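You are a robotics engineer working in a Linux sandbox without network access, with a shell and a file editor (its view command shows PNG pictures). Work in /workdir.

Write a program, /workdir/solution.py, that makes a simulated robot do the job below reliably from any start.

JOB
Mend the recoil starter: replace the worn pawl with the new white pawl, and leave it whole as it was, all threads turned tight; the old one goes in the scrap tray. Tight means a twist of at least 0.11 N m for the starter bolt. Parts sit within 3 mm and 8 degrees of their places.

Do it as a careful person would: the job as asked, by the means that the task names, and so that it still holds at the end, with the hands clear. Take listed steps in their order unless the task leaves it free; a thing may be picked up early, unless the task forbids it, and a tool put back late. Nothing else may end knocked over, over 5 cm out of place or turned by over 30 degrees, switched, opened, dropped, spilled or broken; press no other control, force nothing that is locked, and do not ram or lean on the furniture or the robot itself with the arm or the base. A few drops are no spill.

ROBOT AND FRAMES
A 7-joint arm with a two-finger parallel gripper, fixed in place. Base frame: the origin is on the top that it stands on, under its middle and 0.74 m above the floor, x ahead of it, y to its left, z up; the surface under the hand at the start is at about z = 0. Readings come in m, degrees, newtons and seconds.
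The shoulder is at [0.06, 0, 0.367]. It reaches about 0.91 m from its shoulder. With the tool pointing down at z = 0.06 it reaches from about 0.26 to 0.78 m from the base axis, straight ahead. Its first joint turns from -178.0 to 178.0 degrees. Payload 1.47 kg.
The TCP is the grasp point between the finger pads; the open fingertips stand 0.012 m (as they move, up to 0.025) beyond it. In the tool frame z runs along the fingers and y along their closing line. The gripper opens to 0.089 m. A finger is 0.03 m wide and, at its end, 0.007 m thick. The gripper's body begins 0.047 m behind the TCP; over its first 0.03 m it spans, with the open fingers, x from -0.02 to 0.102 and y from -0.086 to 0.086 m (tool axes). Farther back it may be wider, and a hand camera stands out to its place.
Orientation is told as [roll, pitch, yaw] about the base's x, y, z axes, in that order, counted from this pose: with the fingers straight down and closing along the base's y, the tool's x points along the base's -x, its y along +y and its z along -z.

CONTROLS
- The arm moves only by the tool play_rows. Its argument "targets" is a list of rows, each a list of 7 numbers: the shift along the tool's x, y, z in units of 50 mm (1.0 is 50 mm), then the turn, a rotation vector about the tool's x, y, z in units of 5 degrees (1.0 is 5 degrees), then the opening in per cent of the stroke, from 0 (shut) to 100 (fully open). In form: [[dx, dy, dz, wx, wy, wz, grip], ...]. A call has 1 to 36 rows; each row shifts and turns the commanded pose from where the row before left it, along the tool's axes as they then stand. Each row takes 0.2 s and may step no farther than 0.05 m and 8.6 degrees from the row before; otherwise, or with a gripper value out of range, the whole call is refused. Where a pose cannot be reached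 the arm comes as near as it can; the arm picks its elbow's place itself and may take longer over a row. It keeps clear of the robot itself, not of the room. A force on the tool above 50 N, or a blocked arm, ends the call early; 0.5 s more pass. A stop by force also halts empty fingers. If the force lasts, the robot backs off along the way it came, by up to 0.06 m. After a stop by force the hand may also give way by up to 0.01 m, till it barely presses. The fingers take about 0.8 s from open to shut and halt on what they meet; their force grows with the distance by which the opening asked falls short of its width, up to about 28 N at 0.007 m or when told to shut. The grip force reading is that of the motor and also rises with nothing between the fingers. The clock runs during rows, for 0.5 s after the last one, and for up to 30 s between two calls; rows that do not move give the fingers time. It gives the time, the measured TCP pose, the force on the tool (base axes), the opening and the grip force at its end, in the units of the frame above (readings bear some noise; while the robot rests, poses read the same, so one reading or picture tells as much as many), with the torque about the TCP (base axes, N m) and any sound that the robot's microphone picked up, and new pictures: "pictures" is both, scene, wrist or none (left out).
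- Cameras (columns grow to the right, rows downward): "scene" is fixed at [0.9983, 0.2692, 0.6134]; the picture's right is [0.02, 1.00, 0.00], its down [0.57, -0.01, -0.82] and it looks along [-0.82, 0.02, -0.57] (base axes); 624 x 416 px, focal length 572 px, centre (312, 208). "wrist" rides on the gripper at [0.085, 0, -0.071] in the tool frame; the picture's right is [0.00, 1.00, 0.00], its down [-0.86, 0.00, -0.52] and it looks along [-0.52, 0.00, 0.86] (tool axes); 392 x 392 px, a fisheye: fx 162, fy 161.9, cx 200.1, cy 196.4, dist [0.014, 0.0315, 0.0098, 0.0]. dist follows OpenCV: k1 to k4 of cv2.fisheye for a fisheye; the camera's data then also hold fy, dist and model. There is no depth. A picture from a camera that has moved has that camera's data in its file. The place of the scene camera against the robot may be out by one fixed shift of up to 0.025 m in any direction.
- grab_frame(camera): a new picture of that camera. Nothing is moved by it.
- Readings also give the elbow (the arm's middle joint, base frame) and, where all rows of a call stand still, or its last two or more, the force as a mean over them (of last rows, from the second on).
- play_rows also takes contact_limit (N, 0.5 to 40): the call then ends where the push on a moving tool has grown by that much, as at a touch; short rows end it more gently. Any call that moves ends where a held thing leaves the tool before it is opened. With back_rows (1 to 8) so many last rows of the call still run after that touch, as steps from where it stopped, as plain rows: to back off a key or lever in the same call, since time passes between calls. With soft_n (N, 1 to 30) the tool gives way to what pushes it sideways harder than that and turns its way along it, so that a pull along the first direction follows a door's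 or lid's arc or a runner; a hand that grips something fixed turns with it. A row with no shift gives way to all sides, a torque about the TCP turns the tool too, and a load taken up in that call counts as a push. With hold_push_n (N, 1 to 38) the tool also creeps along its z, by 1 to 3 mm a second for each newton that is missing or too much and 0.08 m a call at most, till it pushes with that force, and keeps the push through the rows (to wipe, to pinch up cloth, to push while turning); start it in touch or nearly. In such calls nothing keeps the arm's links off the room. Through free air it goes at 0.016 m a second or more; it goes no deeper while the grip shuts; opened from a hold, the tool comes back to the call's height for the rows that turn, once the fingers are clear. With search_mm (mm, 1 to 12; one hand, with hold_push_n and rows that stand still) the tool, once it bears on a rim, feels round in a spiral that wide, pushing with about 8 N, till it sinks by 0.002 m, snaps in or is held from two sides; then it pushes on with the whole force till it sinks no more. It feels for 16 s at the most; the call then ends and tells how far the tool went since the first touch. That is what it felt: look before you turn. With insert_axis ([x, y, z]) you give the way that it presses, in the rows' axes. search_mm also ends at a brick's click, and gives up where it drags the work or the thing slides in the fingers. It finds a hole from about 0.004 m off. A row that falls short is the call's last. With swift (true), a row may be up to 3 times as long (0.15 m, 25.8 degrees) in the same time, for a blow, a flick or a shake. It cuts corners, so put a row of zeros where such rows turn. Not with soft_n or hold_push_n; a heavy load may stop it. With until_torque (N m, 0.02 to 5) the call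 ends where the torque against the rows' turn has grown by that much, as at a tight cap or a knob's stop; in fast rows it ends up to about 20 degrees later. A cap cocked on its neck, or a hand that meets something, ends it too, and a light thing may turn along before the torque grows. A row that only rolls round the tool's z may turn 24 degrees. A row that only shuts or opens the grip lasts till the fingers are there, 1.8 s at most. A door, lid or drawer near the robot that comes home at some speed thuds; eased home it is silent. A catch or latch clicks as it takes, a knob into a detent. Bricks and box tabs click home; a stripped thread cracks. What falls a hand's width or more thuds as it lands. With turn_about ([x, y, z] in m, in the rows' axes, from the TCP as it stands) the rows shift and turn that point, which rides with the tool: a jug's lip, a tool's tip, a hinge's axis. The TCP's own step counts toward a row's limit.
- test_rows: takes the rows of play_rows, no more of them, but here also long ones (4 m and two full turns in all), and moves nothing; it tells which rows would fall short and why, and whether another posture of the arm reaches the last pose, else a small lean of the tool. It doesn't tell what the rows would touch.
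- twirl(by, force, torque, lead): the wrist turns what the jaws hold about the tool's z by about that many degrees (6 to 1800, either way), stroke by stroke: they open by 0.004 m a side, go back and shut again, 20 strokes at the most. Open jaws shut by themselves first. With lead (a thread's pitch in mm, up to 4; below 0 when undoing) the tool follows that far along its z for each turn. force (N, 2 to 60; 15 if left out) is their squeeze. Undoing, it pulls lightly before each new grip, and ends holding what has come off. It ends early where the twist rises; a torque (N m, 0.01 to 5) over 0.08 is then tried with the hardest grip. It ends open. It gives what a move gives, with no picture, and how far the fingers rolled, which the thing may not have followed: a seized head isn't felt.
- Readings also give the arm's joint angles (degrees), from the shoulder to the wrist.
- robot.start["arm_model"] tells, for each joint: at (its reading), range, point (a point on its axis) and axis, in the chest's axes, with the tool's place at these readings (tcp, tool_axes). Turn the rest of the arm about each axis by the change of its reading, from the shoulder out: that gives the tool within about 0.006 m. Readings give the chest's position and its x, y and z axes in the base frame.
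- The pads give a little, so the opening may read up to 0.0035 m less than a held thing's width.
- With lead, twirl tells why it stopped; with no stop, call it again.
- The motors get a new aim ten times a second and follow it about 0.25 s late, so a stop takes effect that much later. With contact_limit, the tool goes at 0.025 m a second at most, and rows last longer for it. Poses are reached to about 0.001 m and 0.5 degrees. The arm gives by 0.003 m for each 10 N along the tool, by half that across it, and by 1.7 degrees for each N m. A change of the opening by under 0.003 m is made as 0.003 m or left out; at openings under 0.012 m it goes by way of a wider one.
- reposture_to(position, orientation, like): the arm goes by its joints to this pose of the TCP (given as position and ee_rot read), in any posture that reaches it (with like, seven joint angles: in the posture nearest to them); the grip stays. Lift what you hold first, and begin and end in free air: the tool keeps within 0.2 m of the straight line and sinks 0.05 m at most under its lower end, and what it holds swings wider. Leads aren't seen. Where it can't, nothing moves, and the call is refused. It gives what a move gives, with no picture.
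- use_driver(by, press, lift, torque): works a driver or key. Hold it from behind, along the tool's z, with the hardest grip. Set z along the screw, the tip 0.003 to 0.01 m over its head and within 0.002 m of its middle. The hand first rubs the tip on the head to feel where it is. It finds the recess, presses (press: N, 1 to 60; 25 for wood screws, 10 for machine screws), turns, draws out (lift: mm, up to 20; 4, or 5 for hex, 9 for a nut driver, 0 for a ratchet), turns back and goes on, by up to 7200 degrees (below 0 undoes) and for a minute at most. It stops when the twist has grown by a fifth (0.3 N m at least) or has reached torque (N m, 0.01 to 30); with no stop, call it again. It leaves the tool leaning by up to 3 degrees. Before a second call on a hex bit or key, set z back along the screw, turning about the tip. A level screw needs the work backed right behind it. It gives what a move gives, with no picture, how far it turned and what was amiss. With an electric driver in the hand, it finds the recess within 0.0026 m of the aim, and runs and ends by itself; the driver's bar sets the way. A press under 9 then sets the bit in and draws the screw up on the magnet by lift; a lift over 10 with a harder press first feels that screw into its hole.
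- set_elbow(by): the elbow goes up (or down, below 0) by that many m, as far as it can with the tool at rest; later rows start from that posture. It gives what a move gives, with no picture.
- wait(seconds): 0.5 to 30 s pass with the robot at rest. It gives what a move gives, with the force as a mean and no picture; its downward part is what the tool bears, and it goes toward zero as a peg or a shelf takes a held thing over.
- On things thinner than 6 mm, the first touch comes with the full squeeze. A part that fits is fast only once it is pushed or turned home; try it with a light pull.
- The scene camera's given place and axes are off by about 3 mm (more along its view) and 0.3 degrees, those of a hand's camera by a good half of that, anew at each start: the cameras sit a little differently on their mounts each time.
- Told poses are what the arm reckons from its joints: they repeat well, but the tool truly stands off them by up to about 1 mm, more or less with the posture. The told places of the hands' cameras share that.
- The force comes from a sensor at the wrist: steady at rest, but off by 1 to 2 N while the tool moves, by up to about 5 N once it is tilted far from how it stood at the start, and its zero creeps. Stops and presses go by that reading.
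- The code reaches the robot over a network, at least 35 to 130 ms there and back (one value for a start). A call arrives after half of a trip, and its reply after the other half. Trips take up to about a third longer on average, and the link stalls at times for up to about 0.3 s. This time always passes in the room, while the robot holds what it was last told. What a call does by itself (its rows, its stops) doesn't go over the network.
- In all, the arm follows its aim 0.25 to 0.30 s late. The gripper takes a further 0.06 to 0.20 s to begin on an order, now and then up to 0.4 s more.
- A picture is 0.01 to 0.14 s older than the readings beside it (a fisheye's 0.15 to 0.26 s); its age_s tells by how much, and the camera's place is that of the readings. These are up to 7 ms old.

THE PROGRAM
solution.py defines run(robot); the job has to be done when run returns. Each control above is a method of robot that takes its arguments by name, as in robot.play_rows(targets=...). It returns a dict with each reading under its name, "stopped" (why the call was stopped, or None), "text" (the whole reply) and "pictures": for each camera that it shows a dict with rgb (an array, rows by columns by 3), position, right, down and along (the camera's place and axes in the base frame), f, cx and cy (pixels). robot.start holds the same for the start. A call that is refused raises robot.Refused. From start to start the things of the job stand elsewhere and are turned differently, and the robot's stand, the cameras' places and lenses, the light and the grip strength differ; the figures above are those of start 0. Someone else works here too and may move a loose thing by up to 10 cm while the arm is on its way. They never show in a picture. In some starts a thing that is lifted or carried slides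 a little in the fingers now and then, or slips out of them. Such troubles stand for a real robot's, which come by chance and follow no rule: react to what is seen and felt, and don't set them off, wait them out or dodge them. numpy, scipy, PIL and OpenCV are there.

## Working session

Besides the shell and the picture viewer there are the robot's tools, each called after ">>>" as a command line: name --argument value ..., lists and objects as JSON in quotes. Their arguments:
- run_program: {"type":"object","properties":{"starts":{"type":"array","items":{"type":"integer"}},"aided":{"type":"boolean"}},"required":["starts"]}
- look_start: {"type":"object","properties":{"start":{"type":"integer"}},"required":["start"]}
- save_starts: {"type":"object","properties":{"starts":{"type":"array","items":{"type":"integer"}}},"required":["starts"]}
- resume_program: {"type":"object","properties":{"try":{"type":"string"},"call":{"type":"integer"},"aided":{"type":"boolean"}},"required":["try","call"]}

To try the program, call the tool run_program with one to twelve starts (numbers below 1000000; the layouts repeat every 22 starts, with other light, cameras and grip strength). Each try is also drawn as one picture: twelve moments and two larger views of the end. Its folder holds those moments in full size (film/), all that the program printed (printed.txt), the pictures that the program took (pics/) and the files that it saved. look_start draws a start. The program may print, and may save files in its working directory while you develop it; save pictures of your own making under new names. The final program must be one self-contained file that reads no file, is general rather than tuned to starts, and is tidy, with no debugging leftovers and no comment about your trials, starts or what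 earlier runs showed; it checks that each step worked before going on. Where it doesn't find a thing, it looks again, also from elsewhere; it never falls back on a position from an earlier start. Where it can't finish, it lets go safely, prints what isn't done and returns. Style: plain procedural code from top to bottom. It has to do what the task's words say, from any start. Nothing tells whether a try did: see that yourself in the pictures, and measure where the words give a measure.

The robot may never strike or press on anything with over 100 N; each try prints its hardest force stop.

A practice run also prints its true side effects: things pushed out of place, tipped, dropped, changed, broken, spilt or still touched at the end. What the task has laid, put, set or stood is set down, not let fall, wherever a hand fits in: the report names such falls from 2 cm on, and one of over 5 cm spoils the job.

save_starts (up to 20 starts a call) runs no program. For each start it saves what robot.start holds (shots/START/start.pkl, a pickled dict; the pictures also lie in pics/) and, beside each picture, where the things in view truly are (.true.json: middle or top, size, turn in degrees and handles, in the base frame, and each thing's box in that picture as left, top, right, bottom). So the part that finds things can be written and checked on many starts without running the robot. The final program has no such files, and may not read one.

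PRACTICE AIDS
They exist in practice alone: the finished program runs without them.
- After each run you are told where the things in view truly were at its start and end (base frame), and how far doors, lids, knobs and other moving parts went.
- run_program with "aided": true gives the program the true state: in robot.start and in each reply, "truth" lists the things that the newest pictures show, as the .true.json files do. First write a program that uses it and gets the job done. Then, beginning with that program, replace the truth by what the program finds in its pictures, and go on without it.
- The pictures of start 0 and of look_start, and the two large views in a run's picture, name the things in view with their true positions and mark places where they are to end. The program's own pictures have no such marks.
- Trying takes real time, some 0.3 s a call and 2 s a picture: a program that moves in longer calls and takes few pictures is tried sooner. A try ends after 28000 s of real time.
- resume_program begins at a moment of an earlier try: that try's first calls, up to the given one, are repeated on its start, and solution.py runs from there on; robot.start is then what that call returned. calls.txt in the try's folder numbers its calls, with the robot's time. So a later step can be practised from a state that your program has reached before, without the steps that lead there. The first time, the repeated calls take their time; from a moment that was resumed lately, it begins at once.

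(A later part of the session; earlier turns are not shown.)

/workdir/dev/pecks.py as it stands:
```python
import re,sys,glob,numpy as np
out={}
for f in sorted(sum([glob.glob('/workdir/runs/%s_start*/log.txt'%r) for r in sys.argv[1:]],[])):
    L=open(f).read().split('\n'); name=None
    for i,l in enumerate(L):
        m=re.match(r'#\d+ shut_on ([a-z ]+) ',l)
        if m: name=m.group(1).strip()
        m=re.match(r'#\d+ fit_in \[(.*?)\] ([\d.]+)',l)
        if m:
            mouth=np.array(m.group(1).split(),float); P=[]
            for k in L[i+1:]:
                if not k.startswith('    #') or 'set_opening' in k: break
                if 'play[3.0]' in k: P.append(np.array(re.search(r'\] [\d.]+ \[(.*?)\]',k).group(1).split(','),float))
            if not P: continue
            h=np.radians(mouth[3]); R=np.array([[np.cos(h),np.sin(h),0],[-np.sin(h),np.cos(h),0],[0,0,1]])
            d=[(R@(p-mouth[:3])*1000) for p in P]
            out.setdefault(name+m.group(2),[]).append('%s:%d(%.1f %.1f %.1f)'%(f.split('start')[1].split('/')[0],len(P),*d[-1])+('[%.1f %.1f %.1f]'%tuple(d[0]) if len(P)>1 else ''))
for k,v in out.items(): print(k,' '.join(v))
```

```bash
cd /workdir && cat src/p5_job.py src/p6_run.py dev/dbg0.py dev/ed.py lg
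```

```text
# ---------------------------------------------------------------- the bolt

def flats_heading(bolt, facing):
    """The heading nearest to `facing` at which the fingers meet two flats of the bolt."""
    return facing + wrap(bolt[3] + 30 - facing, 60)


def touch_bolt(job, facing):
    """The pose of the bolt in the post, its height felt with the shut fingers.  They end open, just over its head."""
    def bolt_by():
        return seat(job, "bolt") + [0, 0, 0, job.get("bolt turned", 0), 0]

    set_opening(job, 0)
    heading = flats_heading(bolt_by(), bearing(bolt_by()[:3]) + facing)
    hover(job, "starter", lambda: raised(top_grip("bolt", bolt_by(), heading), 0.03))
    bolt = bolt_by()
    if not go(job, top_grip("bolt", bolt, heading), step=0.003, contact_limit=3):
        raise Trouble("the bolt is not in the post")
    bolt[2] = max(bolt[2], job["place"][2] - tip_reach(0) - BOLT_HEAD)
    go(job, raised(pose_now(job), 0.005))
    set_opening(job, 0.028)
    return bolt


def regrip(job, bolt, facing):
    """Let go of the bolt, roll the hand back for the next stroke and shut on the head again."""
    set_opening(job, 0.028)
    grip = top_grip("bolt", bolt, flats_heading(bolt, bearing(bolt[:3]) + facing))
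    back = wrap(pose_now(job)[3] - bearing(bolt[:3])) - wrap(grip[3] - bearing(bolt[:3]))
    if abs(back) > 1:
        spin(job, back, pace=24)
    if abs(job["place"][2] - job["aim"][2]) > 0.0009:
        job["aim"] = at_height(job["aim"], job["place"][2])
    if np.linalg.norm(job["aim"] - grip[:3]) > 0.0005:
        go(job, grip, step=0.002, contact_limit=4)
    set_opening(job, 0)
    if abs(job["width"] - BOLT_FLATS) > 0.003:
        raise Trouble("the bolt is not in the fingers")


def stroke(job, bolt, angle, **options):
    """Turn the held bolt clockwise, following its thread.  Updates `bolt`; returns why it stopped early, or None."""
    start, home = pose_now(job)[3], seat(job, "bolt")
    stopped = spin(job, angle, PITCH * angle / 360, **options)
    turned = angle / 2 + wrap(start - pose_now(job)[3] - angle / 2)
    bolt[2:4] = max(bolt[2] - PITCH * turned / 360, home[2]), pose_now(job)[3] + 30
    job["bolt turned"] = bolt[3] - home[3]
    return stopped


def unscrew_bolt(job):
    """Turn the bolt out, stroke by stroke, till a light pull meets no resistance."""
    bolt = touch_bolt(job, -SWING / 2)
    for count in range(18):
        regrip(job, bolt, -SWING / 2)
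        if count == 0:
            bear_down(job, PRESS)
            stroke(job, bolt, -120, pace=6)
            bear_down(job, 0)
        elif stroke(job, bolt, -SWING, push=PRESS / 2):
            raise Trouble("the bolt does not turn")
        if bolt[2] > seat(job, "bolt")[2] + THREAD:
            bolt[2], grip = seat(job, "bolt")[2] + THREAD, pose_now(job)
            if not go(job, raised(grip, 0.005), step=0.0007, contact_limit=2.5) and job["force"][2] > -2:
                bolt[:3] = job["place"] - (GRIPS["bolt"][1] + tip_reach(BOLT_FLATS)) * UP
                shut_on(job, "bolt", bolt, BOLT_FLATS)
                lift(job, 0.015)
                return
            go(job, grip, step=0.0007)
    raise Trouble("the bolt does not come free")


def stand_bolt(job):
    """Stand the bolt in the hole of the block, out of the post or up from the bench."""
    def mouth_by(stance):
        return carrying(job, placed(job["things"]["block"], BLOCK_HOLE) + BOLT_SHANK * UP, *stance)

    if job["bolt stands"]:
        return
    if "bolt" in job["seated"]:
        unscrew_bolt(job)
    else:
        lay_ready(job, "bolt")
        fetch(job, "bolt", *flat_grip("bolt", job["things"]["bolt"]))
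    ways = stances(job["things"]["block"][:3], [pose_now(job)[4] - held_pose(job)[4]])
    stance = ways[easiest(job, [raised(mouth_by(way), -HOLE_DEPTH) for way in ways], 0.03, ("block",))]
    hover(job, "block", lambda: raised(mouth_by(stance), 0.025))
    fit_in(job, mouth_by(stance), HOLE_DEPTH)
    let_go(job)
    job["bolt stands"] = True


def insert_bolt(job):
    """Take the bolt from the block and stand it in the post."""
    def bolt_by():
        return np.r_[placed(things["block"], BLOCK_HOLE) + (BOLT_SHANK - HOLE_DEPTH) * UP, heading + 30, 0]

    def mouth_by():
        return carrying(job, raised(things["starter"], POST_TOP + BOLT_SHANK), bearing(things["starter"][:3]) + SWING / 2)

    if "bolt" in job["seated"]:
        return
    stand_bolt(job)
    things = job["things"]
    grips = [top_grip("bolt", things["bolt"], things["bolt"][3] + angle) for angle in range(30, 360, 60)]
    heading = grips[easiest(job, grips, 0.03, ("block", "bolt"))][3]
    set_opening(job, 0.03)
    hover(job, "block", lambda: raised(top_grip("bolt", bolt_by(), heading), 0.04))
    job["bolt stands"] = False
    take(job, "bolt", bolt_by(), top_grip("bolt", bolt_by(), heading), BOLT_FLATS)
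    hover(job, "starter", lambda: raised(mouth_by(), 0.015))
    fit_in(job, mouth_by(), 0.013)
    let_go(job)
    job["bolt turned"] = things.pop("bolt")[3] - things["starter"][3]
    job["seated"].add("bolt")


def tighten_bolt(job):
    """Turn the bolt in till it bears, then nip it up in small steps, reading the twist after each."""
    bolt, twist = touch_bolt(job, SWING / 2), 0.0
    for _ in range(20):
        regrip(job, bolt, SWING / 2)
        slack, near = job["reply"]["moment"][2], bolt[2] < seat(job, "bolt")[2] + 0.003
        if stroke(job, bolt, SWING, pace=8 if near else 15, push=PRESS / 2, until_torque=0.06):
            bear_down(job, PRESS)
            for _ in range(8):
                stroke(job, bolt, 4, pace=2)
                twist = job["reply"]["moment"][2] - slack
                if twist > TWIST:
                    break
            stroke(job, bolt, -3, pace=2)
            bear_down(job, 0)
        if twist > TWIST:
            set_opening(job, 0.028)
            go(job, raised(pose_now(job), 0.025))
            if touch_bolt(job, 0)[2] > seat(job, "bolt")[2] + 0.0022:
                raise Trouble("the bolt is tight but stands too high")
            return
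    raise Trouble("the bolt does not come tight")


# ---------------------------------------------------------------- the washer and the plate

def take_off(job, name):
    """Lift the washer or the plate off the post and lay it on the bench."""
    def grip_by():
        return top_grip(name, seat(job, name), bearing(seat(job, name)[:3]))

    if name in job["seated"]:
        set_opening(job, GRIPS[name][0] + 0.014)
        hover(job, "starter", lambda: raised(grip_by(), 0.035))
        come_down(job, name, grip_by())
        shut_on(job, name, seat(job, name), GRIPS[name][0])
        lift(job, POST_TOP - SEATS[name] + 0.006)
        park(job)


def see_seated(job, name):
    """Look whether the part that was just let go sits in its place.  Gives its pose."""
    picture = look_down_on(job, job["things"]["starter"], height=0.19)
    hover(job, "starter", lambda: pose_now(job))
    pose, share = fit_shape([picture], name, seat(job, name), FREE[name])
    if share < SURE[name][1] - 0.15 or not in_seat(job, name, pose):
        raise Trouble(f"the {name} does not sit in its place")
    job["things"].pop(name, None)
    job["seated"].add(name)
    return pose


def put_back(job, name):
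    """Take the plate or the washer from the bench and lay it over the post, turned as it was."""
    def grip_by():
        return top_grip(name, things[name], heading)

    def mouth_by():
        return carrying(job, raised(things["starter"], POST_TOP), bearing(things["starter"][:3]))

    if name in job["seated"]:
        return
    things, width = job["things"], GRIPS[name][0]
    grips = np.array([top_grip(name, things[name], heading) for heading, _ in stances(things[name][:3])])
    turned = grips[:, 3] - things[name][3] - bearing(things["starter"][:3]) + things["starter"][3]
    heading = grips[easiest(job, grips, width + 0.014, (name,), abs(wrap(turned)) / 15)][3]
    set_opening(job, width + 0.014)
    pose = hover(job, name, lambda: raised(grip_by(), 0.05))
    take(job, name, pose, grip_by(), width)
    hover(job, "starter", lambda: raised(mouth_by(), 0.02))
    fit_in(job, mouth_by(), POST_TOP - SEATS[name])
    let_go(job, 0.04)
    see_seated(job, name)


# ---------------------------------------------------------------- the pawls

def side_grip(pawl):
    """The grip on a pawl in the reel: by its sides near the tip, clear of the post."""
    return pose_for(placed(pawl, [-0.0003, 0.0135, -0.0027]), [0, 0, tip_reach(PAWL_WIDTH)],
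                    bearing(pawl[:3]) + wrap(pawl[3] + 91.5 - bearing(pawl[:3]), 180))


def tell_worn(job):
    """See on which side of the reel the brown pawl sits."""
    picture = look_down_on(job, job["things"]["starter"], height=0.18)
    hover(job, "starter", lambda: pose_now(job))
    spots = np.array([placed(seat(job, name), [(0, y, PAWL_THICK / 2) for y in (-0.012, -0.006, 0, 0.006)])
                      for name in ("worn pawl", "good pawl")])
    brown = np.median(np.log(sample(picture, picture["rgb"], spots) + 8) @ TINTS["worn pawl"], 1)
    if abs(brown[0] - brown[1]) < 0.25:
        raise Trouble("the worn pawl cannot be told from the good one")
    job["side"] += 180 * int(np.argmax(brown))


def scrap_pawl(job):
    """Draw the worn pawl out and set it down in the tray."""
    name, things = "worn pawl", job["things"]
    tray = find(job, "tray")
    if name in job["seated"]:
        set_opening(job, PAWL_WIDTH + 0.009)
        hover(job, "starter", lambda: raised(side_grip(seat(job, name)), 0.045))
        take(job, name, seat(job, name), side_grip(seat(job, name)), PAWL_WIDTH)
    elif not in_tray(job, things[name]):
        pick_up(job, name)
    if job["held"]:
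        poses = np.array([carrying(job, at_height(tray, 0.02), *way) for way in stances(tray[:3], (0, 15, -15, 30, -30, 45))])
        set_down(job, poses[easiest(job, poses, job["width"] + 0.014, extra=abs(poses[:, 4]) / 30)])
        find(job, "tray")
        if not in_tray(job, things[name] * [1, 1, 0, 1, 1]):
            raise Trouble("the worn pawl is not in the tray")


def swing_home(job, name, pose):
    """Swing a pawl about its peg till it lies as it should."""
    off = wrap(seat(job, name)[3] - pose[3])
    if abs(off) > 4:
        grip, peg = side_grip(pose), placed(pose, PEG_END)
        set_opening(job, PAWL_WIDTH + 0.009)
        travel(job, raised(grip, 0.035))
        come_down(job, name, grip)
        set_opening(job, 0)
        arc = [np.r_[peg + turn("z", part) @ (grip[:3] - peg), grip[3] + part, 0] for part in np.linspace(0, off, 5)]
        go(job, *arc, swing=3, contact_limit=3)
        set_opening(job, PAWL_WIDTH + 0.009)
        go(job, raised(pose_now(job), 0.04), step=0.01)
        if abs(wrap(seat(job, name)[3] - see_seated(job, name)[3])) > 6:
            raise Trouble(f"the {name} lies askew")


def fit_pawl(job):
    """Take the new pawl by its top and put its peg into the empty hole of the reel."""
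    def mouth_by():
        home = seat(job, "pawl")
        return carrying(job, raised(home, -PEG_END[2] - PAWL_THICK / 2), home[3], LOW_LEAN - 90)

    if "pawl" not in job["seated"]:
        lay_ready(job, "pawl")
        fetch(job, "pawl", *flat_grip("pawl", job["things"]["pawl"]))
        hover(job, "starter", lambda: raised(mouth_by(), 0.035))
        fit_in(job, mouth_by(), 0.005)
        let_go(job, 0.04, 0.008)
    swing_home(job, "pawl", see_seated(job, "pawl"))


# ---------------------------------------------------------------- the whole job

def gather(job, name):
    """Find a part that got away; unless it is in its seat or lies flat on the bench, lay it on the bench."""
    set_opening(job, STROKE)
    pose = job["things"][name] = locate(job, name)
    job["seated"].discard(name)
    if np.linalg.norm(pose[:2] - job["things"]["starter"][:2]) < RIM_OUTER:
        hover(job, "starter", lambda: pose_now(job))
    if in_seat(job, name, pose):
        job["seated"].add(name)
        del job["things"][name]
        if "pawl" in name:
            swing_home(job, name, pose)
    elif name == "bolt" and abs(wrap(pose[4])) < 15 and np.linalg.norm(pose[:2] - job["things"]["block"][:2]) < 0.02:
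        job["bolt stands"] = True
    elif pose[2] < LYING.get(name, 0) + 0.003 + 0.005 * (name in LYING) and not in_tray(job, pose):
        find(job, name)
    elif name != "worn pawl" or not in_tray(job, pose):
        pick_up(job, name)
        park(job)


def free_hand(job):
    """Set down whatever the fingers still hold, open them and rise clear."""
    if job["held"] and job["width"] > 0.003:
        try:
            lift(job, 0.02)
            park(job)
        except Trouble:
            if job["held"] and job["width"] > 0.003:
                feel_down(job, job["aim"][2], step=0.004)
    if job["held"]:
        job["things"][job["held"][0]], job["held"] = held_pose(job), None
    if job["opening"] == 0:
        set_opening(job, job["width"] + 0.008)
    go(job, raised(pose_now(job), np.clip(0.14 - job["aim"][2], 0, 0.06)), step=0.005, contact_limit=8)


def attempt(job, part, step, *arguments):
    """Do a step; when it goes wrong, free the hand, see to the part and try again.  True once it has worked."""
    for count in range(7):
        try:
            if count:
                free_hand(job)
                if part:
                    gather(job, part)
            step(job, *arguments)
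            return True
        except (Trouble, job["robot"].Refused) as trouble:
            print(f"Trying again: {trouble}")
    return False


def run(robot):
    job = begin(robot)
    steps = [("find the things", None, survey),
             ("lay the new pawl ready", "pawl", lay_ready, "pawl"),
             ("take the bolt out", "bolt", stand_bolt),
             ("take the washer off", "washer", take_off, "washer"),
             ("take the plate off", "plate", take_off, "plate"),
             ("tell the pawls apart", None, tell_worn),
             ("scrap the worn pawl", "worn pawl", scrap_pawl),
             ("fit the new pawl", "pawl", fit_pawl),
             ("put the plate back", "plate", put_back, "plate"),
             ("put the washer back", "washer", put_back, "washer"),
             ("put the bolt in", "bolt", insert_bolt),
             ("tighten the bolt", None, tighten_bolt)]
    while steps and attempt(job, *steps[0][1:]):
        steps.pop(0)
    attempt(job, None, free_hand)
    print("Not done: " + ", ".join(step[0] for step in steps) if steps else "The starter is mended.")


# ---- debug harness
import pickle, time, traceback
np.set_printoptions(suppress=True, linewidth=200, precision=4)
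LOG = open('log.txt', 'w'); TRUTH = []; JOB = []; DROP = {}
TRUE = {'pawl': 'white pawl', 'worn pawl': 'worn pawl', 'bolt': 'starter bolt', 'washer': 'brake washer', 'plate': 'guide plate'}
def say(*a): print(*a, file=LOG, flush=True)
def short(job, tag=''):
    r = job['reply']
    say('   ', tag, r['time'], r['position'], np.round(pose_now(job)[3:], 1), 'err', np.round((job['place'] - job['aim']) * 1000, 1), 'F', r['contact_force'], 'M', r['moment'][2], 'w', r['width'], 'q', np.round(r['joint angles']).astype(int).tolist(), (r['stopped'] or '')[:70])
class Spy:
    def __init__(s, r):
        s.r = r; s.start = r.start; s.Refused = r.Refused; s.n = 0
        s.rng = np.random.default_rng(int(r.start['pictures']['wrist']['rgb'].sum()) + DROP.get('seed', 0) if 'wrist' in r.start.get('pictures', {}) else 1)
    def __getattr__(s, k):
        def f(**kw):
            job = JOB[0]
            if k == 'play_rows' and job['held'] and DROP.get(job['held'][0], 0) > 0 and len(kw['targets']) > 3 and s.rng.random() < DROP['p']:
                DROP[job['held'][0]] -= 1; rows = kw['targets']; say('INJECT', job['held'][0])
                s.r.play_rows(**dict(kw, targets=rows[:s.rng.integers(1, len(rows))]))
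                s.r.play_rows(targets=[[0] * 6 + [100 * (job['width'] + .02) / STROKE]]); s.r.wait(seconds=.5)
                s.n += 4; r = s.r.play_rows(targets=[[0] * 7])
                return dict(r, stopped='injected')
            r = getattr(s.r, k)(**kw); s.n += 1
            if k == 'grab_frame' and r.get('truth') and kw['camera'] == 'wrist':
                TRUTH[:] = r['truth']
                if job['held']: say('    H', job['held'][0], held_pose(job), [(t['centre'], t['yaw'], t['tilt']) for t in TRUTH if t['name'] == TRUE[job['held'][0]]])
            return r
        return f
def tr(job, *names):
    for t in TRUTH:
        if any(n in t['name'] for n in names): say('    T', t['name'], t.get('centre'), t['yaw'], t.get('tilt'), t.get('foot_top_z'))
def brief(v):
    if isinstance(v, (str, int, bool, type(None))): return str(v)
    if isinstance(v, float): return '%.4f' % v
    if isinstance(v, np.ndarray): return str(v) if v.size < 12 else '..'
    if isinstance(v, tuple): return '(' + ', '.join(brief(x) for x in v) + ')'
    return getattr(v, '__name__', '.')
def trace(*names, state=False):
    def wrapit(name, fn):
        def g(*a, **k):
            if not state: say('#%d' % JOB[0]['robot'].n, name, *[brief(x) for x in a if not isinstance(x, dict)])
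            try: r = fn(*a, **k)
            finally:
                if state: short(JOB[0], '#%d ' % JOB[0]['robot'].n + name + str(list(k.values()) or ''))
            if not state and r is not None: say('   =', name, brief(r))
            return r
        g.__name__ = name
        return g
    for n in names:
        if n in globals(): globals()[n] = wrapit(n, globals()[n])
_begin, _attempt, _spot, _print, _run = begin, attempt, spot_fallen, print, run
def begin(robot):
    JOB[:] = [_begin(Spy(robot))]; return JOB[0]
def save(job, tag):
    pickle.dump({k: v for k, v in job.items() if k not in ('robot', 'reply')}, open('job_%d.pkl' % job['robot'].n, 'wb')); say('STEP', tag, 'call', job['robot'].n)
def attempt(job, part, step, *a):
    save(job, ' '.join([step.__name__, *a])); r = _attempt(job, part, step, *a); tr(job, 'recoil', TRUE.get(part, 'zzz')); return r
def spot_fallen(job, name, pictures, middle):
    pickle.dump((name, middle, pictures, list(TRUTH), {k: job[k] for k in ('things', 'grid', 'bench', 'side', 'seated')}), open('fall_%d.pkl' % job['robot'].n, 'wb'))
    tr(job, TRUE[name]); return _spot(job, name, pictures, middle)
def print(*a, **k):
    if k: return _print(*a, **k)
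    say('PRINT', *a); _print(str(a[0]).replace('Trying again: the ', '')[:70])
def run(robot):
    try: _run(robot)
    except Exception as e: say(traceback.format_exc()); _print('CRASH', repr(e)[:100])
trace('play', 'set_opening', 'spin', state=True)
trace('find', 'recognise', 'first_look', 'choose_station', 'take', 'set_down', 'let_go', 'shut_on', 'fit_in', 'see_seated', 'hover', 'come_down', 'park', 'bear_down', 'touch_bolt', 'gather', 'locate', 'spot_fallen', 'free_hand', 'swing_home')
def resume(robot, path, call):
    job = begin(robot); now = dict(job)
    job.update(pickle.load(open('/workdir/' + path, 'rb')))
    job['robot'].n = call; job['reply'] = now['reply']
    return job
H,C,V,P,A,J,R=['/workdir/src/'+x for x in ('p0_head.py','p1_core.py','p2_vision.py','p3_plan.py','p4_hands.py','p5_job.py','p6_run.py')]
import re
def sub(f,a,b):
    s=open(f).read(); assert s.count(a)==1,(f,a,s.count(a)); open(f,'w').write(s.replace(a,b))
def fn(f,name,text):
    """replace a whole top-level function (text may hold several, or be empty)"""
    s=open(f).read(); m=re.search(r'^def %s\(.*?(?=^\n\n\S|\Z)'%name,s,re.S|re.M); assert m,name
    text=text.strip('\n')
    open(f,'w').write(s[:m.start()]+text+'\n'+s[m.end():] if text else s[:m.start()-2]+s[m.end():])
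#!/bin/bash
# lg run from to : compact log
sed -n "/$2/,/${3:-ZZZZ}/p" runs/$1/log.txt | grep -v '^    T.*\(scrap\|leaflet\|timber\)' | sed 's/ q \[[^]]*\]//; s/: the force on the tool changed.*//; s/  */ /g' | cut -c1-${4:-150}
```

>>> run_program --starts '[9,10]' --aided true

```text
start 9: the program ran to its end; ended at 610 s after 297 calls; force stops 0; side effects: none; picture: runs/025_start9/film.png
truly, at the start (base frame, m): recoil starter middle [0.028, -0.239, 0.031], turned -97.0 degrees; white pawl middle [0.099, -0.68, 0.011], turned 111.0 degrees; guide plate middle [0.029, -0.231, 0.051], turned -97.0 degrees; brake washer middle [0.029, -0.231, 0.059], turned -97.0 degrees; starter bolt middle [0.029, -0.231, 0.057], turned -97.0 degrees; worn pawl middle [0.037, -0.262, 0.032], turned -97.0 degrees; scrap top [0.1, -0.51, 0.004], turned 1.0 degrees; starter leaflet middle [0.333, -0.37, 0.133], turned -97.0 degrees; scrap tray middle [0.1, -0.51, 0.015], turned 1.0 degrees; pawl block middle [0.016, -0.615, 0.008], turned -91.0 degrees
truly, at the end (base frame, m): recoil starter middle [0.029, -0.24, 0.031], turned -100.0 degrees; white pawl middle [0.037, -0.263, 0.032], turned -100.0 degrees; guide plate middle [0.03, -0.232, 0.051], turned -101.0 degrees; brake washer middle [0.03, -0.232, 0.059], turned -102.0 degrees; starter bolt middle [0.03, -0.232, 0.057], turned 40.0 degrees; worn pawl middle [0.085, -0.51, 0.01], turned 88.0 degrees; scrap top [0.1, -0.51, 0.004], turned 1.0 degrees; scrap tray middle [0.1, -0.51, 0.015], turned 1.0 degrees; starter leaflet middle [0.333, -0.37, 0.133], turned -97.0 degrees; pawl block middle [0.015, -0.616, 0.008], turned -91.0 degrees; length of timber middle [0.332, 0.078,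 0.019], turned -4.0 degrees
The starter is mended.

start 10: the program ran to its end; ended at 696 s after 331 calls; force stops 0; side effects: none; picture: runs/025_start10/film.png
truly, at the start (base frame, m): recoil starter middle [0.13, -0.223, 0.031], turned -48.0 degrees; white pawl middle [0.514, -0.603, 0.011], turned 73.0 degrees; guide plate middle [0.125, -0.217, 0.051], turned -48.0 degrees; brake washer middle [0.125, -0.217, 0.059], turned -48.0 degrees; starter bolt middle [0.125, -0.217, 0.057], turned -48.0 degrees; worn pawl middle [0.153, -0.23, 0.032], turned -48.0 degrees; scrap top [0.372, -0.277, 0.004], turned 115.0 degrees; starter leaflet middle [0.591, -0.084, 0.133], turned -60.0 degrees; scrap tray middle [0.372, -0.277, 0.015], turned 115.0 degrees
truly, at the end (base frame, m): recoil starter middle [0.13, -0.223, 0.031], turned -55.0 degrees; guide plate middle [0.126, -0.216, 0.051], turned -55.0 degrees; brake washer middle [0.125, -0.217, 0.059], turned -54.0 degrees; starter bolt middle [0.125, -0.216, 0.057], turned 59.0 degrees; worn pawl middle [0.371, -0.276, 0.011], turned 34.0 degrees; scrap top [0.372, -0.277, 0.004], turned 115.0 degrees; scrap tray middle [0.372, -0.277, 0.015], turned 115.0 degrees; pawl block middle [0.364, -0.521, 0.008], turned -59.0 degrees
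The starter is mended.
```

```bash
cd /workdir; grep -E "STEP|PRINT| T " runs/025_start9/log.txt | cut -c1-170; ./lg 025_start9 'STEP tighten' | tail -42; python3 dev/pecks.py 025
```

```text
STEP survey call 0
    T recoil starter [0.028, -0.239, 0.031] -97.0 0 [0.0, 0.061]
STEP lay_ready pawl call 25
    T recoil starter [0.028, -0.239, 0.031] -97.0 0 [0.0, 0.061]
    T white pawl [-0.006, -0.457, 0.006] 95.0 90 [0.0, 0.012]
STEP stand_bolt call 58
    T recoil starter [0.028, -0.24, 0.031] -96.0 0 [0.0, 0.061]
    T starter bolt [0.005, -0.615, 0.058] -64.0 0 [0.041, 0.075]
STEP take_off washer call 121
    T recoil starter [0.028, -0.24, 0.031] -96.0 0 [0.0, 0.061]
    T brake washer [0.029, -0.232, 0.06] -96.0 0 [0.057, 0.062]
STEP take_off plate call 132
    T recoil starter [0.028, -0.239, 0.031] -96.0 0 [0.0, 0.061]
    T guide plate [0.029, -0.232, 0.051] -96.0 0 [0.044, 0.057]
STEP tell_worn call 143
    T recoil starter [0.028, -0.239, 0.031] -96.0 0 [0.0, 0.061]
STEP scrap_pawl call 147
    T recoil starter [0.028, -0.239, 0.031] -96.0 0 [0.0, 0.061]
    T worn pawl [0.085, -0.51, 0.01] 88.0 90 [0.004, 0.016]
STEP fit_pawl call 163
    T recoil starter [0.028, -0.239, 0.031] -96.0 0 [0.0, 0.061]
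    T white pawl [0.02, -0.201, 0.032] 84.0 0 [0.022, 0.043]
    T white pawl [0.037, -0.262, 0.032] -97.0 0 [0.022, 0.043]
STEP put_back plate call 183
    T recoil starter [0.028, -0.24, 0.031] -96.0 0 [0.0, 0.061]
    T guide plate [0.029, -0.232, 0.051] -97.0 0 [0.044, 0.057]
STEP put_back washer call 200
    T recoil starter [0.028, -0.24, 0.031] -96.0 0 [0.0, 0.061]
    T brake washer [0.029, -0.232, 0.06] -97.0 0 [0.057, 0.062]
STEP insert_bolt call 219
    T recoil starter [0.028, -0.24, 0.031] -96.0 0 [0.0, 0.061]
    T starter bolt [0.029, -0.232, 0.093] 52.0 1 [0.075, 0.11]
STEP tighten_bolt call 233
    T recoil starter [0.029, -0.24, 0.031] -100.0 0 [0.0, 0.061]
STEP free_hand call 296
    T recoil starter [0.029, -0.24, 0.031] -100.0 0 [0.0, 0.061]
PRINT The starter is mended.
 #266 set_opening 527.0 [0.0301, -0.2324, 0.0957] [22.4 0. ] err [ 0.2 -0.1 0.1] F [-0.6, 0.1, 0.7] M 0.0 w 0.0141 
 #267 spin[15, 7.5, 0.06] 534.4 [0.0295, -0.2327, 0.0949] [142.4 -0. ] err [-0.4 -0.4 0.1] F [-0.3, 0.7, 4.2] M 0.02 w 0.0141 
 #268 set_opening 535.6 [0.0295, -0.2326, 0.0948] [142.4 -0. ] err [-0.4 -0.3 0. ] F [-0.3, -0.3, -0.1] M 0.01 w 0.0279 
 #269 spin[24] 538.5 [0.03, -0.2322, 0.0948] [22.4 0. ] err [0.1 0.1 0. ] F [-0.3, -0.6, -0.3] M 0.0 w 0.0279 
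 #270 set_opening 539.7 [0.03, -0.2322, 0.0947] [22.4 0. ] err [ 0.1 0.1 -0.1] F [-0.3, -1.0, -0.3] M 0.0 w 0.0141 
 #271 spin[8, 7.5, 0.06] 551.1 [0.03, -0.2323, 0.0939] [142.4 -0. ] err [ 0.1 -0. -0.1] F [-0.2, -0.2, -0.4] M 0.01 w 0.0141 
 #272 set_opening 553.0 [0.03, -0.2316, 0.0943] [142.4 -0. ] err [0.1 0.7 0.3] F [-0.2, -0.3, 0.0] M 0.01 w 0.0279 
 #273 spin[24] 555.6 [0.0302, -0.2321, 0.0943] [22.4 0. ] err [0.3 0.2 0.3] F [-0.6, -0.4, -0.2] M 0.01 w 0.0279 
 #274 set_opening 556.8 [0.03, -0.232, 0.0943] [22.4 0. ] err [0.1 0.3 0.3] F [-0.1, -1.0, -0.2] M 0.0 w 0.0141 
 #275 spin[8, 7.5, 0.06] 567.4 [0.0301, -0.231, 0.0932] [142.4 -0. ] err [0.2 1.3 0.1] F [-1.0, 0.9, 0.0] M 0.01 w 0.0141 
 #276 set_opening 569.1 [0.0301, -0.2314, 0.0932] [142.4 -0. ] err [0.2 0.9 0.1] F [-0.5, -0.5, 0.1] M 0.01 w 0.0279 
 #277 spin[24] 571.7 [0.0303, -0.2318, 0.0942] [22.4 0. ] err [0.4 0.5 1.1] F [-0.3, -0.5, -0.1] M 0.0 w 0.0279 
 #278 play[4] 572.5 [0.0302, -0.232, 0.0931] [22.4 0. ] err [0.3 0.2 0. ] F [-0.2, -0.2, 0.1] M 0.0 w 0.0279 
 #279 set_opening 573.7 [0.0302, -0.2316, 0.0929] [22.4 0. ] err [ 0.3 0.6 -0.2] F [-0.3, 0.4, 0.5] M 0.02 w 0.0141 
 #280 spin[8, 7.5, 0.06] 583.7 [0.03, -0.2318, 0.0918] [146.5 -0. ] err [0. 0. 0.] F [0.5, -0.5, 0.5] M -0.05 w 0.0141 stopped in row 33: the torque g
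#280 bear_down 15.0000
 #281 play 587.1 [0.03, -0.232, 0.0914] [146.5 -0. ] err [ 0. -0.1 4. ] F [1.2, 5.0, 15.7] M 0.01 w 0.0141 
 #282 spin[2] 588.1 [0.03, -0.2322, 0.0909] [142.5 -0. ] err [ 0. -0.3 3.5] F [1.1, 3.8, 12.4] M 0.05 w 0.0141 
 #283 spin[2] 589.1 [0.0301, -0.2321, 0.0904] [138.5 -0. ] err [ 0.1 -0.2 3. ] F [0.2, 3.6, 11.6] M 0.16 w 0.0141 
 #284 spin[2] 590.1 [0.0301, -0.2322, 0.0903] [134.5 -0. ] err [ 0.1 -0.3 2.9] F [0.3, 4.0, 12.5] M 0.14 w 0.0144 
 #285 spin[2] 591.2 [0.03, -0.2333, 0.09] [130.5 -0. ] err [ 0. -1.4 2.7] F [-0.5, 3.6, 13.0] M 0.12 w 0.0144 
 #286 spin[2] 592.2 [0.0302, -0.2341, 0.09] [126.5 -0. ] err [ 0.2 -2.2 2.7] F [-0.4, -0.3, 8.2] M 0.23 w 0.0144 
 #287 spin[2] 593.2 [0.0303, -0.2341, 0.0898] [129.5 -0. ] err [ 0.3 -2.2 2.5] F [-0.4, 0.0, 8.1] M 0.07 w 0.0141 
#287 bear_down 0
 #288 play 595.0 [0.0302, -0.2322, 0.0898] [129.5 -0. ] err [ 0.2 -0.3 -0. ] F [-1.3, -2.2, -0.2] M 0.03 w 0.0141 
 #289 set_opening 596.0 [0.0301, -0.2321, 0.0897] [129.5 -0. ] err [ 0.1 -0.2 -0.1] F [-0.2, -0.6, -0.1] M 0.0 w 0.0279 
 #290 play 596.9 [0.0291, -0.231, 0.1148] [129.5 -0. ] err [-0.8 0.8 -0. ] F [-0.6, -0.5, -0.2] M 0.0 w 0.0279 
#290 touch_bolt 0
 #291 set_opening 598.1 [0.0294, -0.2315, 0.1149] [129.5 -0. ] err [-0.5 0.3 0.1] F [-0.3, -0.6, 0.2] M 0.0 w 0.0 
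#291 hover starter <lambda>
 #292 play 602.9 [0.0298, -0.2322, 0.1223] [-110.5 0. ] err [-0. 0. 0.1] F [-0.4, -0.6, 0.2] M 0.0 w 0.0 
 = hover [ 0.0304 -0.2323 0.0003 260.5626 0. ]
 #294 play[3] 605.6 [0.0304, -0.2321, 0.0986] [-110.5 0. ] err [0.1 0.2 0. ] F [-0.4, -0.5, 0.3] M 0.01 w 0.0 stopped in row 10
 #295 play 606.4 [0.0307, -0.232, 0.1039] [-110.5 0. ] err [0.3 0.2 0.3] F [-0.2, -0.5, 0.0] M 0.0 w 0.0 
 #296 set_opening 607.6 [0.0308, -0.232, 0.1038] [-110.5 0. ] err [0.4 0.2 0.2] F [-0.1, -0.4, 0.0] M 0.0 w 0.0279 
 = touch_bolt [ 0.0304 -0.2323 0.0623 155.9803 0. ]
 T recoil starter [0.029, -0.24, 0.031] -100.0 0 [0.0, 0.061]
STEP free_hand call 296
#296 free_hand
 #297 play[8] 609.9 [0.0305, -0.2321, 0.1397] [-110.5 0. ] err [ 0.1 0.1 -0.3] F [-0.4, -0.5, 0.0] M 0.0 w 0.0279 
 T recoil starter [0.029, -0.24, 0.031] -100.0 0 [0.0, 0.061]
PRINT The starter is mended.
bolt0.0110 10:1(0.4 -0.9 -10.8) 9:1(0.4 -0.5 -10.5)
pawl0.0050 10:1(0.0 -0.4 -3.9) 9:1(0.5 -0.7 -4.3)
plate0.0170 10:1(1.3 -0.5 -16.9) 9:1(0.5 0.2 -17.7)
washer0.0040 10:1(-0.5 -0.4 -5.4) 9:1(0.2 -0.2 -4.1)
bolt0.0130 10:1(0.4 0.3 -14.0) 9:1(0.3 0.9 -13.0)
```

View /workdir/runs/025_start10/film.png

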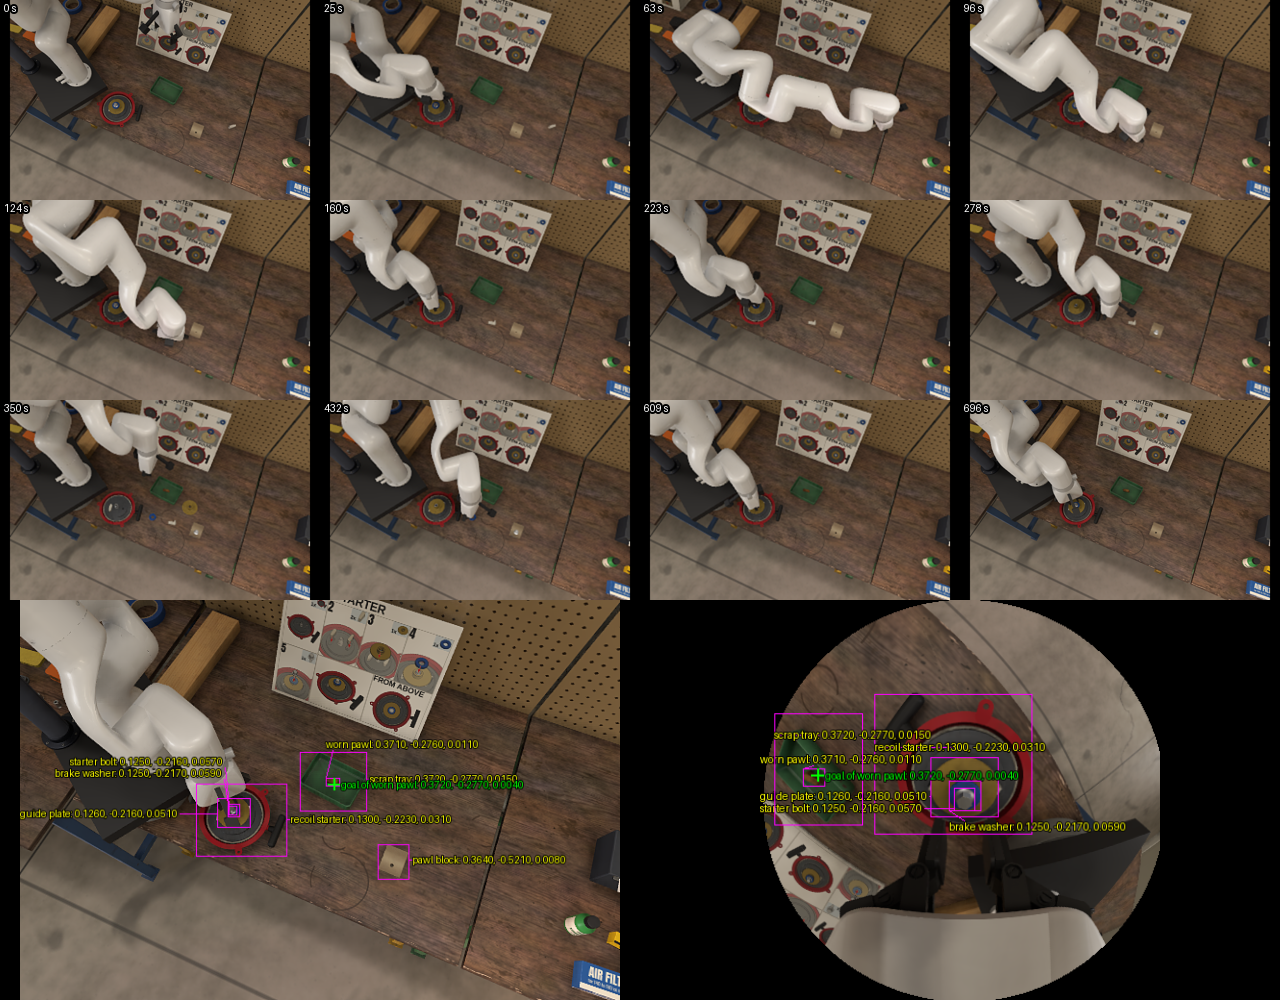

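>>> run_program --starts '[0,3,5,12,13,15,18,19]' --aided true

```text
start 0: the program ran to its end; ended at 706 s after 361 calls; force stops 0; side effects: none; picture: runs/026_start0/film.png
truly, at the start (base frame, m): recoil starter middle [0.244, 0.237, 0.031], turned 45.0 degrees; white pawl middle [0.332, 0.476, 0.011], turned 60.0 degrees; guide plate middle [0.238, 0.231, 0.051], turned 45.0 degrees; brake washer middle [0.238, 0.231, 0.059], turned 45.0 degrees; starter bolt middle [0.238, 0.231, 0.057], turned 45.0 degrees; worn pawl middle [0.25, 0.26, 0.032], turned 45.0 degrees; scrap top [0.435, 0.513, 0.004], turned 36.0 degrees; pawl block middle [0.492, 0.382, 0.008], turned 36.0 degrees; scrap tray middle [0.435, 0.513, 0.015], turned 36.0 degrees; starter leaflet middle [0.118, 0.499, 0.133], turned 38.0 degrees
truly, at the end (base frame, m): recoil starter middle [0.244, 0.238, 0.031], turned 51.0 degrees; white pawl middle [0.248, 0.261, 0.032], turned 54.0 degrees; guide plate middle [0.239, 0.232, 0.051], turned 50.0 degrees; brake washer middle [0.239, 0.232, 0.059], turned 147.0 degrees; starter bolt middle [0.239, 0.232, 0.057], turned 131.0 degrees; worn pawl middle [0.436, 0.513, 0.011], turned -34.0 degrees; scrap top [0.435, 0.513, 0.004], turned 36.0 degrees; starter leaflet middle [0.118, 0.499, 0.133], turned 38.0 degrees; pawl block middle [0.492, 0.383, 0.008], turned 36.0 degrees; scrap tray middle [0.435, 0.513, 0.015], turned 36.0 degrees
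pawl slipped from the fingers
washer is not in the fingers
The starter is mended.

start 3: the program ran to its end; ended at 1078 s after 544 calls; force stops 0; side effects: none; picture: runs/026_start3/film.png
truly, at the start (base frame, m): recoil starter middle [0.409, 0.254, 0.031], turned 164.0 degrees; white pawl middle [0.37, 0.124, 0.011], turned 69.0 degrees; guide plate middle [0.417, 0.251, 0.051], turned 164.0 degrees; brake washer middle [0.417, 0.251, 0.059], turned 164.0 degrees; starter bolt middle [0.417, 0.251, 0.057], turned 164.0 degrees; worn pawl middle [0.386, 0.248, 0.032], turned 164.0 degrees; scrap top [0.182, 0.207, 0.004], turned 88.0 degrees; scrap tray middle [0.182, 0.207, 0.015], turned 88.0 degrees; starter leaflet middle [0.39, -0.128, 0.133], turned 160.0 degrees
truly, at the end (base frame, m): recoil starter middle [0.409, 0.253, 0.031], turned 164.0 degrees; white pawl middle [0.448, 0.254, 0.032], turned -16.0 degrees; white pawl middle [0.617, 0.137, 0.006], turned -138.0 degrees; guide plate middle [0.417, 0.251, 0.051], turned 164.0 degrees; brake washer middle [0.417, 0.251, 0.06], turned 164.0 degrees; starter bolt middle [0.572, 0.224, 0.017], turned -106.0 degrees; worn pawl middle [0.386, 0.248, 0.032], turned 164.0 degrees; scrap top [0.182, 0.207, 0.004], turned 88.0 degrees; length of timber middle [0.758, -0.081, 0.019], turned -96.0 degrees; starter leaflet middle [0.39, -0.128, 0.133], turned 160.0 degrees
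block is not where it seems to be
bolt is not to be seen
bolt is not to be seen
bolt is not to be seen
bolt is not in the fingers
bolt is not to be seen
fingers do not come down beside the bolt
Not done: take the bolt out, take the washer off, take the plate off,

start 5: the program ran to its end; ended at 616 s after 298 calls; force stops 0; side effects: none; picture: runs/026_start5/film.png
truly, at the start (base frame, m): recoil starter middle [0.232, 0.251, 0.031], turned 1.0 degrees; white pawl middle [0.196, 0.238, 0.032], turned -179.0 degrees; white pawl middle [0.371, 0.406, 0.011], turned -60.0 degrees; guide plate middle [0.224, 0.251, 0.051], turned 1.0 degrees; brake washer middle [0.224, 0.251, 0.059], turned 1.0 degrees; starter bolt middle [0.224, 0.251, 0.057], turned 1.0 degrees; worn pawl middle [0.253, 0.263, 0.032], turned 1.0 degrees; scrap top [0.437, 0.547, 0.004], turned 35.0 degrees; starter leaflet middle [0.123, 0.612, 0.133], turned 35.0 degrees; length of timber middle [-0.252, 0.259, 0.019], turned 122.0 degrees
truly, at the end (base frame, m): recoil starter middle [0.233, 0.252, 0.031], turned 1.0 degrees; white pawl middle [0.253, 0.264, 0.032], turned 2.0 degrees; guide plate middle [0.225, 0.252, 0.051], turned 3.0 degrees; brake washer middle [0.225, 0.252, 0.059], turned 0.0 degrees; starter bolt middle [0.225, 0.252, 0.057], turned 134.0 degrees; worn pawl middle [0.429, 0.56, 0.01], turned 34.0 degrees; scrap top [0.437, 0.547, 0.004], turned 35.0 degrees; pawl block middle [0.494, 0.416, 0.008], turned 36.0 degrees; starter leaflet middle [0.123, 0.612, 0.133], turned 35.0 degrees; scrap tray middle [0.437, 0.547, 0.015], turned 35.0 degrees
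The starter is mended.

start 12: the program ran to its end; ended at 616 s after 310 calls; force stops 0; side effects: none; picture: runs/026_start12/film.png
truly, at the start (base frame, m): recoil starter middle [0.383, 0.119, 0.031], turned -14.0 degrees; white pawl middle [0.525, 0.012, 0.011], turned -130.0 degrees; guide plate middle [0.375, 0.121, 0.051], turned -14.0 degrees; brake washer middle [0.375, 0.121, 0.059], turned -14.0 degrees; starter bolt middle [0.375, 0.121, 0.057], turned -14.0 degrees; scrap top [0.671, 0.172, 0.004], turned -2.0 degrees; starter leaflet middle [0.334, 0.363, 0.133], turned -4.0 degrees; scrap tray middle [0.671, 0.172, 0.015], turned -2.0 degrees
truly, at the end (base frame, m): recoil starter middle [0.384, 0.119, 0.031], turned -14.0 degrees; white pawl middle [0.408, 0.126, 0.032], turned -14.0 degrees; guide plate middle [0.377, 0.121, 0.051], turned -26.0 degrees; brake washer middle [0.377, 0.122, 0.059], turned -13.0 degrees; starter bolt middle [0.377, 0.121, 0.057], turned 103.0 degrees; worn pawl middle [0.673, 0.173, 0.011], turned -72.0 degrees; scrap top [0.671, 0.172, 0.004], turned -2.0 degrees; starter leaflet middle [0.334, 0.363, 0.133], turned -4.0 degrees; pawl block middle [0.635, 0.033, 0.008], turned -3.0 degrees; scrap tray middle [0.671, 0.172, 0.015], turned -2.0 degrees
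The starter is mended.

start 13: the program ran to its end; ended at 625 s after 308 calls; force stops 0; side effects: none; picture: runs/026_start13/film.png
truly, at the start (base frame, m): recoil starter middle [0.329, -0.409, 0.031], turned 43.0 degrees; white pawl middle [0.2, 0.092, 0.011], turned 18.0 degrees; guide plate middle [0.323, -0.414, 0.051], turned 43.0 degrees; brake washer middle [0.323, -0.414, 0.059], turned 43.0 degrees; starter bolt middle [0.323, -0.414, 0.057], turned 43.0 degrees; worn pawl middle [0.336, -0.386, 0.032], turned 43.0 degrees; scrap top [0.231, -0.138, 0.004], turned 163.0 degrees; starter leaflet middle [0.022, -0.407, 0.133], turned 92.0 degrees; scrap tray middle [0.231, -0.138, 0.015], turned 163.0 degrees; pawl block middle [0.256, 0.066, 0.008], turned 124.0 degrees
truly, at the end (base frame, m): recoil starter middle [0.331, -0.409, 0.031], turned 41.0 degrees; white pawl middle [0.31, -0.442, 0.032], turned -139.0 degrees; white pawl middle [0.339, -0.386, 0.032], turned 39.0 degrees; guide plate middle [0.325, -0.414, 0.051], turned 37.0 degrees; brake washer middle [0.325, -0.414, 0.059], turned 40.0 degrees; starter bolt middle [0.324, -0.414, 0.057], turned 145.0 degrees; worn pawl middle [0.227, -0.135, 0.011], turned 53.0 degrees; scrap top [0.231, -0.138, 0.004], turned 163.0 degrees; starter leaflet middle [0.022, -0.407, 0.133], turned 92.0 degrees; scrap tray middle [0.231, -0.138, 0.015], turned 163.0 degrees; length of timber middle [0.168, -0.747, 0.019], turned -169.0 degrees
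The starter is mended.

start 15: the program ran to its end; ended at 630 s after 309 calls; force stops 0; side effects: none; picture: runs/026_start15/film.png
truly, at the start (base frame, m): recoil starter middle [0.334, 0.089, 0.031], turned 3.0 degrees; white pawl middle [0.498, -0.085, 0.006], turned 100.0 degrees; guide plate middle [0.326, 0.088, 0.051], turned 3.0 degrees; brake washer middle [0.326, 0.088, 0.059], turned 3.0 degrees; starter bolt middle [0.326, 0.088, 0.057], turned 3.0 degrees; worn pawl middle [0.355, 0.101, 0.032], turned 3.0 degrees; scrap top [0.665, 0.133, 0.004], turned -5.0 degrees; starter leaflet middle [0.314, 0.403, 0.133], turned 1.0 degrees; scrap tray middle [0.665, 0.133, 0.015], turned -5.0 degrees; pawl block middle [0.532, -0.056, 0.008], turned -13.0 degrees
truly, at the end (base frame, m): recoil starter middle [0.335, 0.088, 0.031], turned 0.0 degrees; white pawl middle [0.355, 0.1, 0.032], turned 2.0 degrees; guide plate middle [0.326, 0.088, 0.051], turned 16.0 degrees; brake washer middle [0.326, 0.088, 0.059], turned 0.0 degrees; starter bolt middle [0.326, 0.088, 0.057], turned 100.0 degrees; worn pawl middle [0.664, 0.146, 0.01], turned 6.0 degrees; scrap top [0.665, 0.133, 0.004], turned -5.0 degrees; pawl block middle [0.532, -0.057, 0.008], turned -13.0 degrees; starter leaflet middle [0.314, 0.403, 0.133], turned 1.0 degrees; scrap tray middle [0.665, 0.133, 0.015], turned -5.0 degrees
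plate slipped from the fingers
The starter is mended.

start 18: the program ran to its end; ended at 596 s after 293 calls; force stops 0; side effects: none; picture: runs/026_start18/film.png
truly, at the start (base frame, m): recoil starter middle [0.371, 0.163, 0.031], turned 80.0 degrees; white pawl middle [0.572, 0.278, 0.011], turned 111.0 degrees; guide plate middle [0.369, 0.155, 0.051], turned 80.0 degrees; brake washer middle [0.369, 0.155, 0.059], turned 80.0 degrees; starter bolt middle [0.369, 0.155, 0.057], turned 80.0 degrees; scrap top [0.586, 0.341, 0.004], turned 14.0 degrees; starter leaflet middle [0.24, 0.505, 0.133], turned 19.0 degrees; scrap tray middle [0.586, 0.341, 0.015], turned 14.0 degrees; pawl block middle [0.592, 0.198, 0.008], turned 14.0 degrees
truly, at the end (base frame, m): recoil starter middle [0.371, 0.164, 0.031], turned 80.0 degrees; guide plate middle [0.37, 0.156, 0.051], turned 71.0 degrees; brake washer middle [0.37, 0.156, 0.059], turned 82.0 degrees; starter bolt middle [0.37, 0.156, 0.057], turned 171.0 degrees; worn pawl middle [0.587, 0.341, 0.011], turned 123.0 degrees; scrap top [0.586, 0.341, 0.004], turned 14.0 degrees; pawl block middle [0.592, 0.198, 0.008], turned 15.0 degrees; scrap tray middle [0.586, 0.341, 0.015], turned 14.0 degrees; starter leaflet middle [0.24, 0.505, 0.133], turned 19.0 degrees
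The starter is mended.

start 19: the program ran to its end; ended at 633 s after 305 calls; force stops 0; side effects: none; picture: runs/026_start19/film.png
truly, at the start (base frame, m): recoil starter middle [0.251, -0.116, 0.031], turned -51.0 degrees; white pawl middle [0.218, -0.094, 0.032], turned 129.0 degrees; white pawl middle [0.106, -0.294, 0.011], turned -124.0 degrees; guide plate middle [0.246, -0.109, 0.051], turned -51.0 degrees; brake washer middle [0.246, -0.109, 0.059], turned -51.0 degrees; starter bolt middle [0.246, -0.109, 0.057], turned -51.0 degrees; scrap top [0.419, -0.28, 0.004], turned -56.0 degrees; pawl block middle [0.286, -0.333, 0.008], turned -56.0 degrees; scrap tray middle [0.419, -0.28, 0.015], turned -56.0 degrees
truly, at the end (base frame, m): recoil starter middle [0.252, -0.117, 0.031], turned -51.0 degrees; white pawl middle [0.22, -0.096, 0.032], turned 130.0 degrees; white pawl middle [0.274, -0.126, 0.032], turned -49.0 degrees; guide plate middle [0.247, -0.111, 0.051], turned -51.0 degrees; brake washer middle [0.247, -0.111, 0.059], turned -53.0 degrees; starter bolt middle [0.247, -0.111, 0.057], turned 53.0 degrees; worn pawl middle [0.422, -0.28, 0.011], turned -126.0 degrees; scrap top [0.419, -0.28, 0.004], turned -56.0 degrees; starter leaflet middle [0.421, 0.041, 0.133], turned -56.0 degrees; pawl block middle [0.286, -0.333, 0.008], turned -57.0 degrees; scrap tray middle [0.419, -0.28, 0.015], turned -56.0 degrees
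The starter is mended.
```

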